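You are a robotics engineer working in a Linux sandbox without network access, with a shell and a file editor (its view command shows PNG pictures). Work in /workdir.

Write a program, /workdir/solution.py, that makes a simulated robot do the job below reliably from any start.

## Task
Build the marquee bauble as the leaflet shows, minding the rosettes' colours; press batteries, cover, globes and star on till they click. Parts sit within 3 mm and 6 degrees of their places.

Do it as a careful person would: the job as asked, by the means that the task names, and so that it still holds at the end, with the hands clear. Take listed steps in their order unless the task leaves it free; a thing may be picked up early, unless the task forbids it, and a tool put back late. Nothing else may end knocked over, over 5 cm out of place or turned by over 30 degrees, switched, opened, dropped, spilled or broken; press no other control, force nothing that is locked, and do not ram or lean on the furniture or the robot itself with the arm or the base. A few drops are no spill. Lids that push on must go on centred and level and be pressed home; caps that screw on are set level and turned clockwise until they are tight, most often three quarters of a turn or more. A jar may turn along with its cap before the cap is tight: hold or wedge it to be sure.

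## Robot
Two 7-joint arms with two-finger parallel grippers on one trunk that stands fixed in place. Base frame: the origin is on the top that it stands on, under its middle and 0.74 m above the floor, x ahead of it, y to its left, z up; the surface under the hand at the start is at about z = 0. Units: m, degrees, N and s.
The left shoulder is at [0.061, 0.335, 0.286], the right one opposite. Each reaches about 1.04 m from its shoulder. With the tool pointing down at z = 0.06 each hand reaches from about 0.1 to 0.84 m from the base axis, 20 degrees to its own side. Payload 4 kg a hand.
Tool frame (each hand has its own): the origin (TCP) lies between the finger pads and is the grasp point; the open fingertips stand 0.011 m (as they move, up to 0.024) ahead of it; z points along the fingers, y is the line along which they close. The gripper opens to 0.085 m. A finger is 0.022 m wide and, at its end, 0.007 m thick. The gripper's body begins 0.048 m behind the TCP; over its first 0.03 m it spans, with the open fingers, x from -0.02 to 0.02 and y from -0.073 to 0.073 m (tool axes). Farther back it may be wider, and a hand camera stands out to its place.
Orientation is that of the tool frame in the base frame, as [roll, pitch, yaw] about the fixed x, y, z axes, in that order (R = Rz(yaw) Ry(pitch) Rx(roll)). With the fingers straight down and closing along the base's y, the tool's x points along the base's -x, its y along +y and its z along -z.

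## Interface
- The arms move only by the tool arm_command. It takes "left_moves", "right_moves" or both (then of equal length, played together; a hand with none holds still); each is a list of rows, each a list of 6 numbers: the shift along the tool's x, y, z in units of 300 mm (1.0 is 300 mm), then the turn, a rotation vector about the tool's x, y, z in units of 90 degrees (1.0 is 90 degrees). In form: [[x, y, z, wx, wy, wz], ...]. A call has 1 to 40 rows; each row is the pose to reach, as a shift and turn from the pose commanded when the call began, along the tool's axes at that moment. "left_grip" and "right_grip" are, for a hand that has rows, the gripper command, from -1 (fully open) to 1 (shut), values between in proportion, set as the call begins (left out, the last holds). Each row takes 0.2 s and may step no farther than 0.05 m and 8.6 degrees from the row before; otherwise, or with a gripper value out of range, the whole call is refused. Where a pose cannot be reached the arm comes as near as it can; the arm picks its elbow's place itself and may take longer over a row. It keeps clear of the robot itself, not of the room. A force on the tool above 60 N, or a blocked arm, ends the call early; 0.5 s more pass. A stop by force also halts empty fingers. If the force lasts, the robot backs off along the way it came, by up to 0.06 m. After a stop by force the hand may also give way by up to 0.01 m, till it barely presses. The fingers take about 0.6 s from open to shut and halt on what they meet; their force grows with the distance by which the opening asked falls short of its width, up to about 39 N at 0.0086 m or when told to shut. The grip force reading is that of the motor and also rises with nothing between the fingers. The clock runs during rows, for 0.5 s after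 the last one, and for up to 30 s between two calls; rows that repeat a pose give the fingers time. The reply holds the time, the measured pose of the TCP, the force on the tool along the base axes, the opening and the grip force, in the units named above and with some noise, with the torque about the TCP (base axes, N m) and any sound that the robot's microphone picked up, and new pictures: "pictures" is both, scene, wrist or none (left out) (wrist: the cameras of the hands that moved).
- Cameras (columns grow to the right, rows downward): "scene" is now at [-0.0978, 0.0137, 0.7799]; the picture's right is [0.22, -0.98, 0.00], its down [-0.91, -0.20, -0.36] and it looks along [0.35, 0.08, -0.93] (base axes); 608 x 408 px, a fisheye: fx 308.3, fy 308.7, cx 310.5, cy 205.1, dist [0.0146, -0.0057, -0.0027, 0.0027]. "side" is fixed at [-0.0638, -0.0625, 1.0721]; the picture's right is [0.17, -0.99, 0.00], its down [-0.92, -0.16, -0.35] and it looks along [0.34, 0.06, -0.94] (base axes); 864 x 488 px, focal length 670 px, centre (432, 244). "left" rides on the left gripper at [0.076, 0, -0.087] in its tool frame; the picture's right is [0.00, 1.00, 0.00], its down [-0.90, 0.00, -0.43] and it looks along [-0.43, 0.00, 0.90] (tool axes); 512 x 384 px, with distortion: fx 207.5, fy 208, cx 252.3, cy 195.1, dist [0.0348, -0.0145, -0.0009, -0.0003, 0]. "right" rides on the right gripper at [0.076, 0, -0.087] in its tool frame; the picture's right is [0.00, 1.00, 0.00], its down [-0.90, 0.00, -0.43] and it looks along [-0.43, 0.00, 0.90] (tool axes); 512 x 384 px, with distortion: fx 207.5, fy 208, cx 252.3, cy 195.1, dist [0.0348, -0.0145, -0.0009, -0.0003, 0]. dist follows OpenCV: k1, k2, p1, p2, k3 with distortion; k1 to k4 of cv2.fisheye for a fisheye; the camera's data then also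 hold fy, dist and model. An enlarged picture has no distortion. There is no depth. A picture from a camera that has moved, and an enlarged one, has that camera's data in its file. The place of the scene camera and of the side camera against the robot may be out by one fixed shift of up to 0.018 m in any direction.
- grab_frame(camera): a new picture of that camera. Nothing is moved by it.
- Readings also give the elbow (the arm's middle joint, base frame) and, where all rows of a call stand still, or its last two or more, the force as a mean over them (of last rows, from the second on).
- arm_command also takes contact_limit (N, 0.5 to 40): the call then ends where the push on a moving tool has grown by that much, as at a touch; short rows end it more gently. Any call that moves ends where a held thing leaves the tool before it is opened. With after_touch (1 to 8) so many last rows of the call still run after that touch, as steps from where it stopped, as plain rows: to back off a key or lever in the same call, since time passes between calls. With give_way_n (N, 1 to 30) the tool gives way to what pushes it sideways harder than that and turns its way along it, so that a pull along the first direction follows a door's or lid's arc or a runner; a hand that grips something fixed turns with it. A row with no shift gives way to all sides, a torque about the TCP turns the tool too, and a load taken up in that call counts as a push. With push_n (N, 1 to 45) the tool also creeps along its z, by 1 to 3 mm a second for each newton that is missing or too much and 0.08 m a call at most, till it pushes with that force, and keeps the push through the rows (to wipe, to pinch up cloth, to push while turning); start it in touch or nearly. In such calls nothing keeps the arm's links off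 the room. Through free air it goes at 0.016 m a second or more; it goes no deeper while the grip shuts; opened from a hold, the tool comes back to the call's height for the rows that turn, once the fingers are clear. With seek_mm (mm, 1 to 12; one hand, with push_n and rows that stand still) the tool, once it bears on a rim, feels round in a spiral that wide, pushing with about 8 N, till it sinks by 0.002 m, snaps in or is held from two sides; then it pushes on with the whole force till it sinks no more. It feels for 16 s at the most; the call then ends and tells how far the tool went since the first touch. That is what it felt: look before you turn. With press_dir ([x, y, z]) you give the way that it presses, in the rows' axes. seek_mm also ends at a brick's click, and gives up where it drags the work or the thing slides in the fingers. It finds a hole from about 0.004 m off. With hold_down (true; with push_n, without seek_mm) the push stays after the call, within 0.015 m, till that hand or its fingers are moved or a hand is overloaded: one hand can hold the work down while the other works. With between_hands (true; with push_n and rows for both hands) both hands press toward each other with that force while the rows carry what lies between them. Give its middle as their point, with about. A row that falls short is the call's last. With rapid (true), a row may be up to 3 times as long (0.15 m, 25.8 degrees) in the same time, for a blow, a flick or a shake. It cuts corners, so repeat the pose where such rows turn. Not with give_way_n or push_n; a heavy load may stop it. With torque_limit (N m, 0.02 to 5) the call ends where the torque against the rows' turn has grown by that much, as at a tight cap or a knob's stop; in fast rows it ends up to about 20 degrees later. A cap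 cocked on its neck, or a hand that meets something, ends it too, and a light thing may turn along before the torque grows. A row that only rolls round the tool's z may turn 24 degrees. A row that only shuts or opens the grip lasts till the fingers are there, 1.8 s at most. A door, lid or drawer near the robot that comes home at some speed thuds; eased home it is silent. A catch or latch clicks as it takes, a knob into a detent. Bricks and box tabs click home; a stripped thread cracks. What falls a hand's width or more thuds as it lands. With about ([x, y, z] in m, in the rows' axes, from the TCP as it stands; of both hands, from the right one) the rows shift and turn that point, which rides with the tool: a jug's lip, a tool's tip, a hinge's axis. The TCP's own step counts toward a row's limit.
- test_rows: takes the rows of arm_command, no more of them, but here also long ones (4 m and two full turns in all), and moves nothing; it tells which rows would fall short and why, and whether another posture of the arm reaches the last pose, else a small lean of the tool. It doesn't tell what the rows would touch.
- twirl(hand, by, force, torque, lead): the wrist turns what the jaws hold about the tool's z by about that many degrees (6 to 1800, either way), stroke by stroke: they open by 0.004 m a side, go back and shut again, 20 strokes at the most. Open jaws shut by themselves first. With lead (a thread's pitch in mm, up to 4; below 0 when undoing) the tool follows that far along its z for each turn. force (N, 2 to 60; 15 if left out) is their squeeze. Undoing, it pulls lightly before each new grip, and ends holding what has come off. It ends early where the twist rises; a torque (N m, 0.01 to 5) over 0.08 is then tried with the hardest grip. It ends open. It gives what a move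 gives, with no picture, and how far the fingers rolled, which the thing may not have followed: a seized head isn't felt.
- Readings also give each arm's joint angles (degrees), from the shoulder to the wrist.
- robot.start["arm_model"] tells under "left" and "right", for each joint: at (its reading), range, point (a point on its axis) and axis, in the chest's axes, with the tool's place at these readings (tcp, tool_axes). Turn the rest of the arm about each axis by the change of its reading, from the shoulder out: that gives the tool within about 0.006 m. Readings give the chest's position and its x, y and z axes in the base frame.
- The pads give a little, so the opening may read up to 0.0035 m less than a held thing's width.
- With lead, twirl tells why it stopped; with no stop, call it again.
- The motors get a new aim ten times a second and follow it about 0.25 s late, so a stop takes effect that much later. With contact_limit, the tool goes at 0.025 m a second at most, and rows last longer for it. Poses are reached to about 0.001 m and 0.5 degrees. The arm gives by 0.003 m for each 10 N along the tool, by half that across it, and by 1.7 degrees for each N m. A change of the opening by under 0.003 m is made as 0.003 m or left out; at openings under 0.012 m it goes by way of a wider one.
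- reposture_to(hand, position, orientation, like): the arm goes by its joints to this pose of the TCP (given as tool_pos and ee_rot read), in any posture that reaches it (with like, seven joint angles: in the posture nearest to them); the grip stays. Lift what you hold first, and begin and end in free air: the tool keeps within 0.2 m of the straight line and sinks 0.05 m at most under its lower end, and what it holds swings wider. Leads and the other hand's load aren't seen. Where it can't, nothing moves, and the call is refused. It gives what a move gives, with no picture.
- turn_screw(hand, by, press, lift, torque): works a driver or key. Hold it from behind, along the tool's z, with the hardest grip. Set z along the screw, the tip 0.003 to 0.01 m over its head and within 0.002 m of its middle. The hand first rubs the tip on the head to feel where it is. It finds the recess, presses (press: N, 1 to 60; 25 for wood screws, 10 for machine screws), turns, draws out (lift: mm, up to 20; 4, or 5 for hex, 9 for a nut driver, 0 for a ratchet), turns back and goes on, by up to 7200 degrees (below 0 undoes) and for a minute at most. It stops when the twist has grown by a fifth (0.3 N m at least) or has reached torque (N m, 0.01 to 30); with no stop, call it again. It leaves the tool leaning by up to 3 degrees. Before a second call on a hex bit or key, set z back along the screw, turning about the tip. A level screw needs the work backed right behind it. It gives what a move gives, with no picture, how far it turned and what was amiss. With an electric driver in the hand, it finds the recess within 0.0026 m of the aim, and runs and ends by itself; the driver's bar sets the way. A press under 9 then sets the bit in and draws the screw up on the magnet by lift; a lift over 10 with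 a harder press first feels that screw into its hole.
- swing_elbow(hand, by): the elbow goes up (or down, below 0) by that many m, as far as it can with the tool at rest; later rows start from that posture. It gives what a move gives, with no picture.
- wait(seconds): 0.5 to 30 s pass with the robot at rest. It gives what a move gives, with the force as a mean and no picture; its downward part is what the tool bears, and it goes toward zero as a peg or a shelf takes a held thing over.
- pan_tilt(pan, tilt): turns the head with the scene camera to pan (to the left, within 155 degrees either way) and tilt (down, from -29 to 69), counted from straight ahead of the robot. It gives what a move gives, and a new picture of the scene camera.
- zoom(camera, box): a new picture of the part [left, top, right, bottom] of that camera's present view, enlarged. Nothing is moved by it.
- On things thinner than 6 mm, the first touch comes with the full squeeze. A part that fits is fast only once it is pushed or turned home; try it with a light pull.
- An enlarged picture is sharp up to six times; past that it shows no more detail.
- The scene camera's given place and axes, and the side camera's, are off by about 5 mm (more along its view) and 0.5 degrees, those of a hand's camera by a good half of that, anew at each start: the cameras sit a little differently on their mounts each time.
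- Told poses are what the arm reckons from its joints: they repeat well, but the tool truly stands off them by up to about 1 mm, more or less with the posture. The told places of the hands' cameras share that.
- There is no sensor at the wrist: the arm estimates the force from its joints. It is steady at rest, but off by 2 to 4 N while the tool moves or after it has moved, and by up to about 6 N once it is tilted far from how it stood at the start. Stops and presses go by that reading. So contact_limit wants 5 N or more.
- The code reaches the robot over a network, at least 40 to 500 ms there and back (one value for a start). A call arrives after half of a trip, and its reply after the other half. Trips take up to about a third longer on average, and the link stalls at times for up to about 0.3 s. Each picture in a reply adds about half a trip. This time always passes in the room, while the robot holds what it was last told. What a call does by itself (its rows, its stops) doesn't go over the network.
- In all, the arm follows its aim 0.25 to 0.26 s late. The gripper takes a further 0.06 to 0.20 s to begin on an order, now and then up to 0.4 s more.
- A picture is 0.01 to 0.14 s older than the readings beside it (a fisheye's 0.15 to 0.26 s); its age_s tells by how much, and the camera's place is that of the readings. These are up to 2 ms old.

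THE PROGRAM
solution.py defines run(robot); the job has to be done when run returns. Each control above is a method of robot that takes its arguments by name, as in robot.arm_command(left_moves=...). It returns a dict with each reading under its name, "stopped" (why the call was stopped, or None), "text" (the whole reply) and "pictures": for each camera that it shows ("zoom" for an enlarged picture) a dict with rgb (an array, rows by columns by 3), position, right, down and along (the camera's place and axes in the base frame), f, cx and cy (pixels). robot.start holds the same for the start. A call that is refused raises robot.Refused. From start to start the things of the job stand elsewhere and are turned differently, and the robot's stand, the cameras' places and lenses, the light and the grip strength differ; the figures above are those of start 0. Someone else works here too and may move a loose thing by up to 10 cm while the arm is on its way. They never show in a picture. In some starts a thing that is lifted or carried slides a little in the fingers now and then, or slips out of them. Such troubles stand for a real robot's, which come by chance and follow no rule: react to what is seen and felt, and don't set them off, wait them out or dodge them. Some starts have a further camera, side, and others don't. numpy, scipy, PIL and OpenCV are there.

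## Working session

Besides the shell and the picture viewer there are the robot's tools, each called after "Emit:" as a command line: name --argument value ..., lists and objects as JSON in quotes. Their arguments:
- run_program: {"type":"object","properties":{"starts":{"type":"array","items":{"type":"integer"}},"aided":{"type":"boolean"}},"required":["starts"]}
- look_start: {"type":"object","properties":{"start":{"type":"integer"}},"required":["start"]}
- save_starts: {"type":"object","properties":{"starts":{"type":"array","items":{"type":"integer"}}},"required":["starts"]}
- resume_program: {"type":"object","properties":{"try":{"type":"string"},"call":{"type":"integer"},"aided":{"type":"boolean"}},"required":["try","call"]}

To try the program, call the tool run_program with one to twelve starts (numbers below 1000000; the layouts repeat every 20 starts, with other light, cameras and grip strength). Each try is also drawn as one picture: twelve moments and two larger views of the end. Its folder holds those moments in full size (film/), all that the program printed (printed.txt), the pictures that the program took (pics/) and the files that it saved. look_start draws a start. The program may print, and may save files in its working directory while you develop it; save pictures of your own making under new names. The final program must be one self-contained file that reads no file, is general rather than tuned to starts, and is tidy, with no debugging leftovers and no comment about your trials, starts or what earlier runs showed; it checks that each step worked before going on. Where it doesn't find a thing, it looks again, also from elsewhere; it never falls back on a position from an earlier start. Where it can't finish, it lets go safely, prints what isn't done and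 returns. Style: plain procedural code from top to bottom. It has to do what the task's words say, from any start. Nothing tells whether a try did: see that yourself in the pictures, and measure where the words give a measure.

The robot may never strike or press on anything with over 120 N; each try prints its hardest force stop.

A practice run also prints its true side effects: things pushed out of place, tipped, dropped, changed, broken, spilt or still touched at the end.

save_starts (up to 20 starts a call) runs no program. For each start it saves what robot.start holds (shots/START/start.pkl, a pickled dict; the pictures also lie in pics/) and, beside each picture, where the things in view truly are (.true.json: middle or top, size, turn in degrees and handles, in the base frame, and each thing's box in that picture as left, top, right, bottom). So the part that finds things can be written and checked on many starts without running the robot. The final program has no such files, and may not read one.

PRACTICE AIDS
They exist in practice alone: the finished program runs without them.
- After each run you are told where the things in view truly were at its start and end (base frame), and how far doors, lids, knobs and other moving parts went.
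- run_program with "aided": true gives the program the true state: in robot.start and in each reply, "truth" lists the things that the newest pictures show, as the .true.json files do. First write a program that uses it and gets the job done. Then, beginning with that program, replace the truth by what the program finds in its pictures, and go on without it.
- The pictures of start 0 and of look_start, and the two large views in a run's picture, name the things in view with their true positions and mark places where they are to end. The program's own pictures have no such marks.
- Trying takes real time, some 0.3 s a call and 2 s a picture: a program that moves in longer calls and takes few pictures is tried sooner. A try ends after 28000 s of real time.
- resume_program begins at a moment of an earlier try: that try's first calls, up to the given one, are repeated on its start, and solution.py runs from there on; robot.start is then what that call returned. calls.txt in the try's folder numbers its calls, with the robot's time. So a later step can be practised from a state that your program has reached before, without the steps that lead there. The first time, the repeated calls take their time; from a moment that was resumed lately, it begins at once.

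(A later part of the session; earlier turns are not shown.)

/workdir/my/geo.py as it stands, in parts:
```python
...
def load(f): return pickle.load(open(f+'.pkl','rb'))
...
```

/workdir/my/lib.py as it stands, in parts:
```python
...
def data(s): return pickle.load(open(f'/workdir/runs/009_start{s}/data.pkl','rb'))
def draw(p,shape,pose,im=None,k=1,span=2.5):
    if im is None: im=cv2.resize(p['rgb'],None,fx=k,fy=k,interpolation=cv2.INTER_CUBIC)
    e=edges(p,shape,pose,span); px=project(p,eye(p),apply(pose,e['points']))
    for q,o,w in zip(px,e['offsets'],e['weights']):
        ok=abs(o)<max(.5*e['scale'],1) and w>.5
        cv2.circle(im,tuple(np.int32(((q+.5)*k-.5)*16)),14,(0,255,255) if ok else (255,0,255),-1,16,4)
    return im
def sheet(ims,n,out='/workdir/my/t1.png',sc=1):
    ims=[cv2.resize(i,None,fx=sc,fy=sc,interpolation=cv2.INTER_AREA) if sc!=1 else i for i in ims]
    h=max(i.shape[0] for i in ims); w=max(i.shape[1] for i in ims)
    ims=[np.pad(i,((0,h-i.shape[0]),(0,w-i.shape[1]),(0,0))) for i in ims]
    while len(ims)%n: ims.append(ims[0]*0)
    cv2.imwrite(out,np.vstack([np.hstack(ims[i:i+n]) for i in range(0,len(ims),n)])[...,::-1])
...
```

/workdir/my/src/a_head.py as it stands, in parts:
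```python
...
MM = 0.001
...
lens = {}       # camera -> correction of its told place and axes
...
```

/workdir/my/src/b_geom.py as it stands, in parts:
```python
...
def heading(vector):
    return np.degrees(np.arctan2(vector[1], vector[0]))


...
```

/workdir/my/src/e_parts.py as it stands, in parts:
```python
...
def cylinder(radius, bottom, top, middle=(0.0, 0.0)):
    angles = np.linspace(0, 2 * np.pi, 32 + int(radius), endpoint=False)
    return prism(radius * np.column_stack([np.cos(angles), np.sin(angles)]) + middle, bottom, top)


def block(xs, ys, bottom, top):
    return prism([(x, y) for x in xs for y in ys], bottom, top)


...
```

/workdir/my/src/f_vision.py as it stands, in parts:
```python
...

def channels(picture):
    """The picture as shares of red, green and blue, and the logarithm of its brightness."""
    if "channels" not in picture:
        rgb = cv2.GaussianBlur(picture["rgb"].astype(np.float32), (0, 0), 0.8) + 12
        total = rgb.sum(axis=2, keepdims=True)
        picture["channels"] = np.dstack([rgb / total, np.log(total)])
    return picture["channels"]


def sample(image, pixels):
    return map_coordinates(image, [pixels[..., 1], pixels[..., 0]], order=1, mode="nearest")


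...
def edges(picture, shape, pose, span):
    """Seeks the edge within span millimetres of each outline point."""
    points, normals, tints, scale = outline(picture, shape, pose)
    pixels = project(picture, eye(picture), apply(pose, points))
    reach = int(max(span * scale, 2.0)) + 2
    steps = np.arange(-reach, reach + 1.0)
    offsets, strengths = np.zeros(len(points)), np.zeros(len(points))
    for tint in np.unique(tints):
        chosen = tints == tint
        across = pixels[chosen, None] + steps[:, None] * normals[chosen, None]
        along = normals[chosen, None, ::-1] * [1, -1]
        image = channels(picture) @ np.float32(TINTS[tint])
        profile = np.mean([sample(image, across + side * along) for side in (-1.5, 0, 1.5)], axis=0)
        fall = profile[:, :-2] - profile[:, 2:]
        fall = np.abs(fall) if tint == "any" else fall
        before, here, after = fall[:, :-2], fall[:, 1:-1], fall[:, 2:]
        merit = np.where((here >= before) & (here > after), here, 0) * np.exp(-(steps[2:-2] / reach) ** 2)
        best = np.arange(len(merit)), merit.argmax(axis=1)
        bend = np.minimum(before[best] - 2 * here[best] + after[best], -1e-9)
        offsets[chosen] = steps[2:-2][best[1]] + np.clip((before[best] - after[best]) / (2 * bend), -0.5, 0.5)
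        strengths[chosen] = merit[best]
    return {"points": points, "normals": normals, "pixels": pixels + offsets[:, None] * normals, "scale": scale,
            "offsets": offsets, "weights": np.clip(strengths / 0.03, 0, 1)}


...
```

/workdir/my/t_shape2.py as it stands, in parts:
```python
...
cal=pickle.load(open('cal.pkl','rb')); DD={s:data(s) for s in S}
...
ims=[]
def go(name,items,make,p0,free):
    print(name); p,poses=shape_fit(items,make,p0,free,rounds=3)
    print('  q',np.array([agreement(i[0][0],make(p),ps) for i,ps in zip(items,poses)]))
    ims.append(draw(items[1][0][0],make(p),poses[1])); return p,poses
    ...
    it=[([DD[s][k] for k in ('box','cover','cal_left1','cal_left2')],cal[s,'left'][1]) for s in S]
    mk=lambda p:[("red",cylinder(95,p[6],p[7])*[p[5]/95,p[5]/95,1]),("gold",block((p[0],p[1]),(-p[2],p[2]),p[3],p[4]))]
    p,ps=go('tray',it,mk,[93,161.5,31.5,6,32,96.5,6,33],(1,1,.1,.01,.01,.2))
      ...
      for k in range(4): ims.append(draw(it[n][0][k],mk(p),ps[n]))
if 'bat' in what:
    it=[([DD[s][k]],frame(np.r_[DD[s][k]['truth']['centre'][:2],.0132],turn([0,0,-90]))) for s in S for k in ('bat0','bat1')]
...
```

View /workdir/my/t1.png

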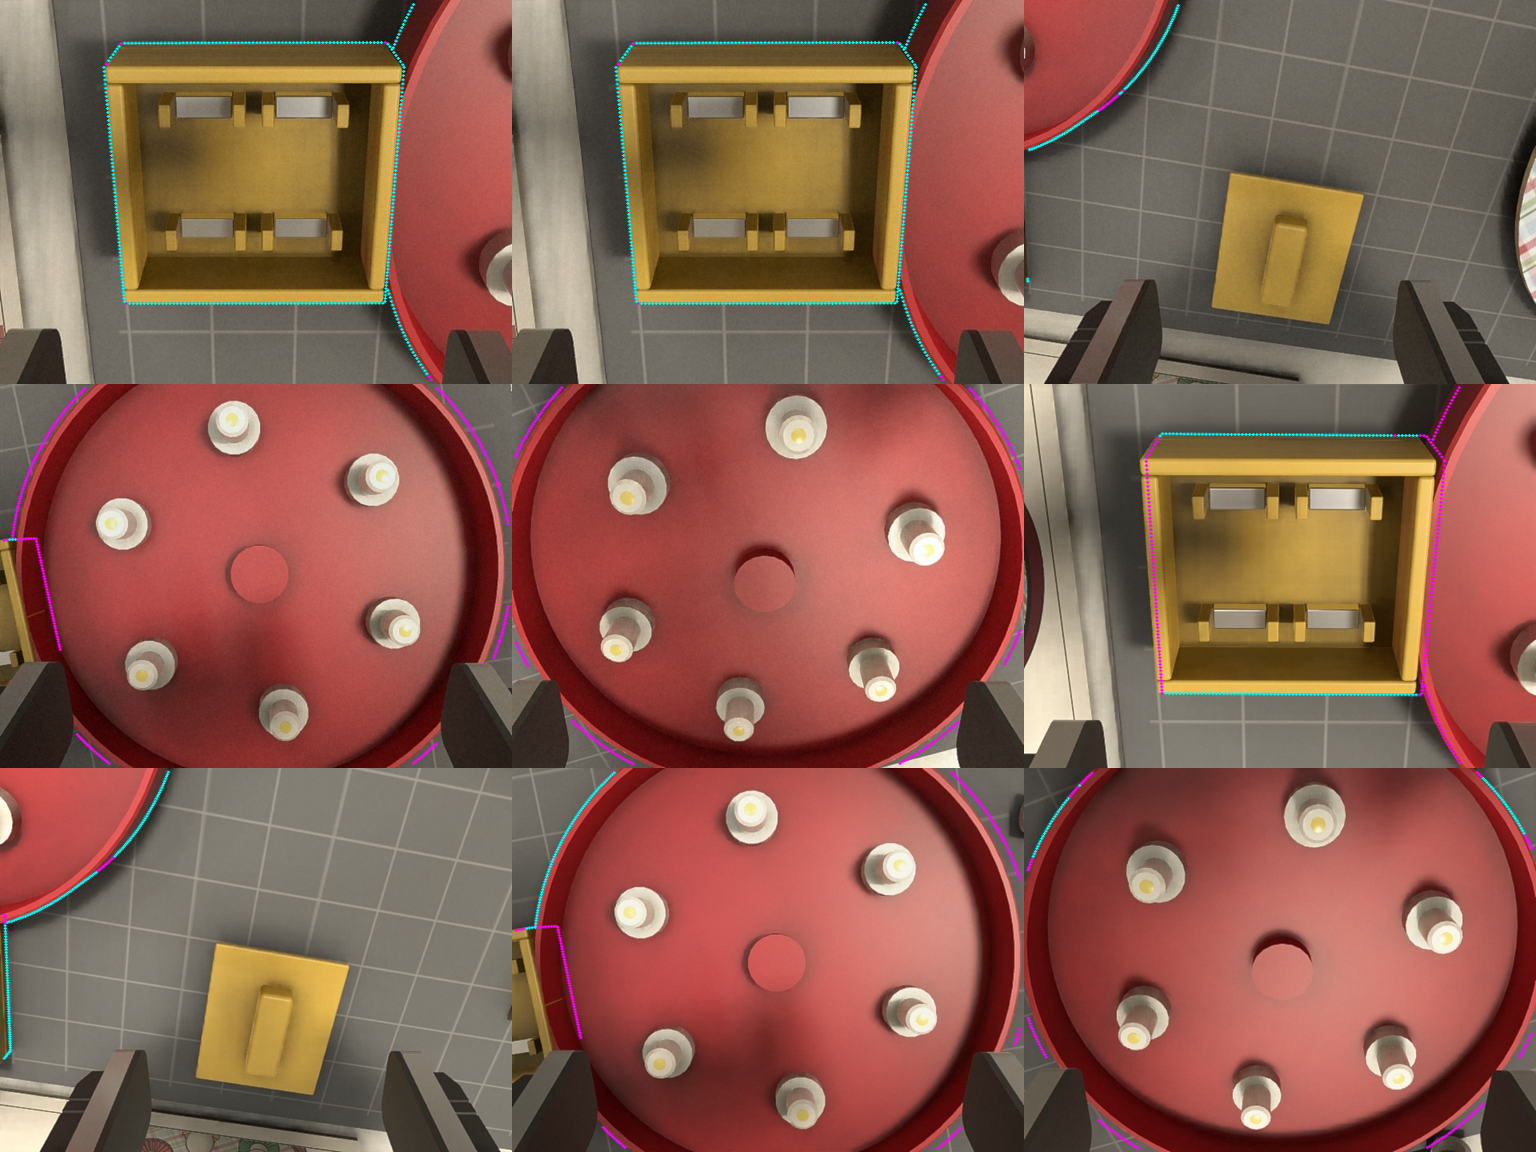

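```bash
cd /workdir/my; python3 - <<'E'
s=open('t_shape2.py').read()
a=s.index("    mk=lambda"); b=s.index("if 'bat'")
s=s[:a]+"""    it2=[([DD[s][k] for k in ('cover','cal_left0','cal_left1','cal_left2')],cal[s,'left'][1]) for s in S]
    p0,_=go('rim',it2,lambda p:[("red",cylinder(95,6,p[1])*[p[0]/95,p[0]/95,1]),(None,block((90,162),(-33,33),26,32))],[96,27],(.3,.3,.01,.01,.01,.2))
    mk=lambda p:[("gold",block((p[0],p[1]),(-p[2],p[2]),6.3,p[3])),("red",cylinder(p0[0],6,p0[1])),("gold",block((p[0],p[1]),(-p[2],p[2]),p[3]-2,p[3]))]
    it3=[([DD[s]['box']],cal[s,'left'][1]) for s in S]
    p,ps=go('tray',it3,mk,[94,162,31,32],(1,1,.01,.01,.01,1))
    print(np.array([np.r_[(np.linalg.inv(i[1])@x)[:3,3]/MM,heading(x[:,0])] for i,x in zip(it3,ps)]))
    for n in (4,):
      for k in range(4): ims.append(draw(it[n][0][k],mk(p),ps[n]))
"""+s[b:]
open('t_shape2.py','w').write(s)
E
python3 t_shape2.py tray
```

```text
rim
 params [96.09 26.84] +- [0.02 0.05]
 params [96.21 26.61] +- [0.02 0.04]
 params [96.31 26.37] +- [0.02 0.04]
  q [0.28 0.27 0.28 0.22 0.28 0.26 0.2  0.27 0.29 0.29]
tray
 params [ 93.79 161.6   30.83  32.78] +- [0.14 0.1  0.12 0.41]
 params [ 93.71 161.51  30.8   32.9 ] +- [0.13 0.08 0.12 0.41]
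 params [ 93.67 161.47  30.8   32.9 ] +- [0.13 0.08 0.12 0.4 ]
  q [0.93 0.92 0.93 0.93 0.93 0.93 0.91 0.93 0.92 0.91]
[[-0.81  0.15 -0.   -0.05]
 [-0.63  0.11 -0.   -0.1 ]
 [-0.55 -0.1  -0.    0.07]
 [-0.95  0.95  0.   -0.44]
 [-0.55  0.06 -0.   -0.15]
 [-0.98 -0.44 -0.   -0.08]
 [-0.17 -0.62  0.    0.36]
 [-0.72 -0.15 -0.    0.03]
 [-0.58  0.23 -0.   -0.05]
 [-1.    0.13 -0.   -0.12]]
```

View /workdir/my/t1.png

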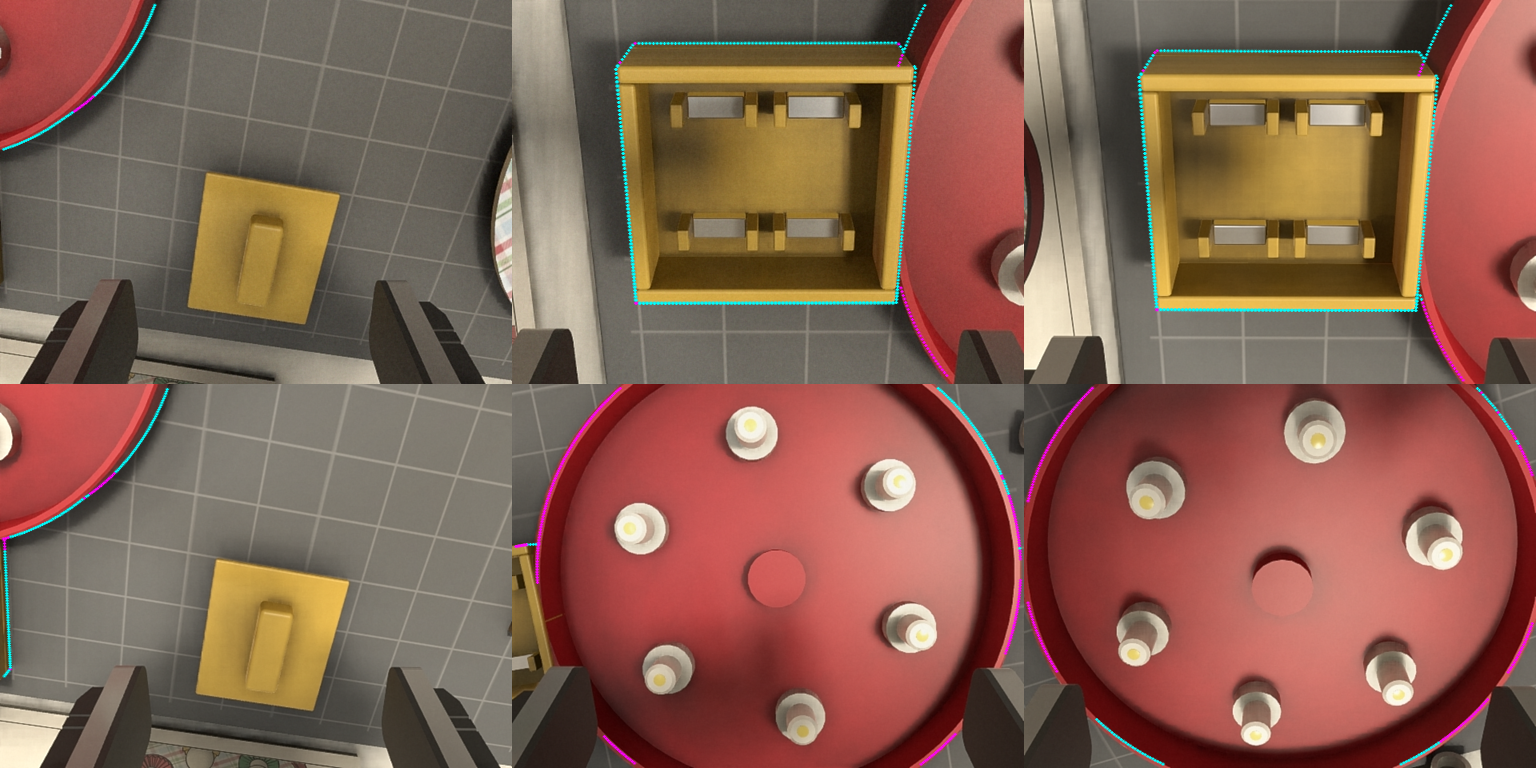

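```bash
cd /workdir/my; python3 - <<'E'
s=open('src/f_vision.py').read()
a=s.index("def channels("); b=s.index("def sample(")
s=s[:a]+'''def tinted(picture, tint):
    """How strongly each pixel has this tint."""
    if tint not in picture:
        rgb = cv2.GaussianBlur(picture["rgb"].astype(np.float32), (0, 0), 0.8) + 12
        total = rgb.sum(axis=2)
        colour = rgb @ np.float32(TINTS[tint][:3]) / total
        picture[tint] = 0.25 * np.tanh(colour / 0.25) + TINTS[tint][3] * np.log(total)
    return picture[tint]


'''+s[b:]
s=s.replace("""        image = channels(picture) @ np.float32(TINTS[tint])
        profile = np.mean([sample(image, across""","""        profile = np.mean([sample(tinted(picture, tint), across""")
open('src/f_vision.py','w').write(s)
E
sed -i 's/\[96,27\]/[96.5,29]/' t_shape2.py; python3 t_shape2.py tray bat ros cover star
```

```text
rim
 params [96.35 29.09] +- [0.01 0.03]
 params [96.27 29.14] +- [0.01 0.03]
 params [96.23 29.17] +- [0.01 0.03]
  q [0.21 0.3  0.32 0.24 0.32 0.17 0.17 0.2  0.32 0.33]
tray
 params [ 93.61 161.4   30.8   33.22] +- [0.17 0.13 0.12 0.43]
 params [ 93.5  161.35  30.84  33.18] +- [0.13 0.07 0.11 0.39]
 params [ 93.34 161.32  30.94  32.85] +- [0.12 0.07 0.11 0.37]
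  q [0.93 0.93 0.94 0.93 0.94 0.93 0.93 0.93 0.92 0.92]
[[-0.63  0.1  -0.   -0.08]
 [-0.44  0.16 -0.   -0.14]
 [-0.37 -0.14  0.    0.05]
 [-0.76  0.93  0.   -0.46]
 [-0.35  0.08 -0.   -0.19]
 [-0.8  -0.42 -0.   -0.13]
 [ 0.03 -0.61  0.    0.33]
 [-0.54 -0.21 -0.    0.03]
 [-0.39  0.18 -0.   -0.05]
 [-0.81  0.09  0.   -0.13]]
bat
 params [ 7.15 24.14] +- [0.01 0.03]
 params [ 7.15 24.18] +- [0.01 0.03]
 params [ 7.15 24.19] +- [0.01 0.03]
  q [0.94 0.93 0.96 0.96 0.97 0.96 0.96 0.92 0.97 0.96 0.95 0.94 0.96 0.96 0.95 0.95 0.95 0.93 0.91 0.91]
  vs truth [-0.15  0.18  0.2 ] [0.71 0.55 0.  ]
ros
 params [19.99] +- [0.02]
 params [19.98] +- [0.02]
 params [19.97] +- [0.02]
  q [0.9  0.9  0.9  0.91 0.88 0.91 0.93 0.93 0.91 0.89]
  vs truth [ 0.03  0.49 -0.5 ] [0.51 0.61 0.  ]
ros
 params [19.88] +- [0.02]
 params [19.84] +- [0.02]
 params [19.83] +- [0.02]
  q [0.87 0.88 0.88 0.89 0.89 0.92 0.87 0.91 0.87 0.9 ]
  vs truth [ 0.09  0.43 -0.5 ] [0.54 0.53 0.  ]
ros
 params [20.02] +- [0.02]
 params [20.04] +- [0.02]
 params [20.04] +- [0.02]
  q [0.93 0.92 0.93 0.92 0.91 0.94 0.92 0.92 0.89 0.9 ]
  vs truth [ 0.09  0.53 -0.5 ] [0.51 0.54 0.  ]
cover
 params [33.47 27.87] +- [1.02 0.45]
 params [34.03 28.05] +- [0.08 0.17]
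 params [34.07 28.48] +- [0.03 0.06]
  q [0.82 0.88 0.87 0.88 0.83 0.74 0.73]
[[120.29 147.66  16.5   -0.12]
 [119.69 147.7   16.5   -0.19]
 [118.94 147.54  16.5   -0.28]
 [119.98 147.33  16.5   -0.1 ]
 [120.7  147.09  16.5    0.29]
 [119.5  148.09  16.5   -0.18]
 [119.23 147.55  16.5   -0.39]]
star
 params [24.28 12.89  3.57] +- [0.13 0.13 0.41]
 params [24.8  13.51  1.38] +- [0.1  0.08 0.31]
 params [24.94 13.68  0.74] +- [0.07 0.05 0.2 ]
  q [0.95 1.   0.98 0.99 0.59 0.85 0.89 0.89 0.96]
  vs truth [-0.54  1.07  4.25] [1.97 1.23 0.  ]
[18, 18, 18, 18, 17, 17, 18, 18, 18]
```

```bash
cd /workdir/my; cat > t_x.py <<'E'
from lib import *
cal=pickle.load(open('cal.pkl','rb')); s=7; D=data(s); lens['left'],pose=cal[s,'left']
sh=[("red",cylinder(96.3,6,29.1))]
p=D['cal_left1']; e=edges(p,sh,pose,2.5); print(np.c_[np.degrees(np.arctan2(e['points'][:,1],e['points'][:,0])),e['offsets']/e['scale'],e['weights']][::8].T)
a=draw(p,sh,pose,k=2); t=cv2.resize(np.uint8(np.clip(tinted(p,'red')*900+20,0,255)),None,fx=2,fy=2)
sheet([a,np.dstack([t]*3)],2)
E
python3 t_x.py
```

```text
[[  -2.93   -7.97  -12.99  -17.98  -22.96  -27.91  -32.84  -37.75  -42.65  -47.52  -52.37  -57.21 -141.56 -146.4  -151.25 -156.13 -161.02 -165.93 -170.86 -175.81
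   163.57  158.52  153.45  125.26  120.09   37.3     9.01    3.93   -1.14]
 [  -2.43   -1.52    0.17    0.15    0.02   -0.1    -0.14   -0.11   -0.28   -0.24   -0.29   -0.31   -0.4    -0.46   -0.36   -0.32   -0.3    -0.28   -0.23   -0.21
    -0.19   -0.13   -0.11   -0.01    0.02    0.2    -0.94   -2.3     1.2 ]
 [   1.      1.      1.      1.      1.      1.      1.      1.      1.      1.      1.      1.      1.      1.      1.      1.      1.      1.      1.      1.
     1.      1.      1.      1.      1.      1.      1.      1.      0.02]]
```

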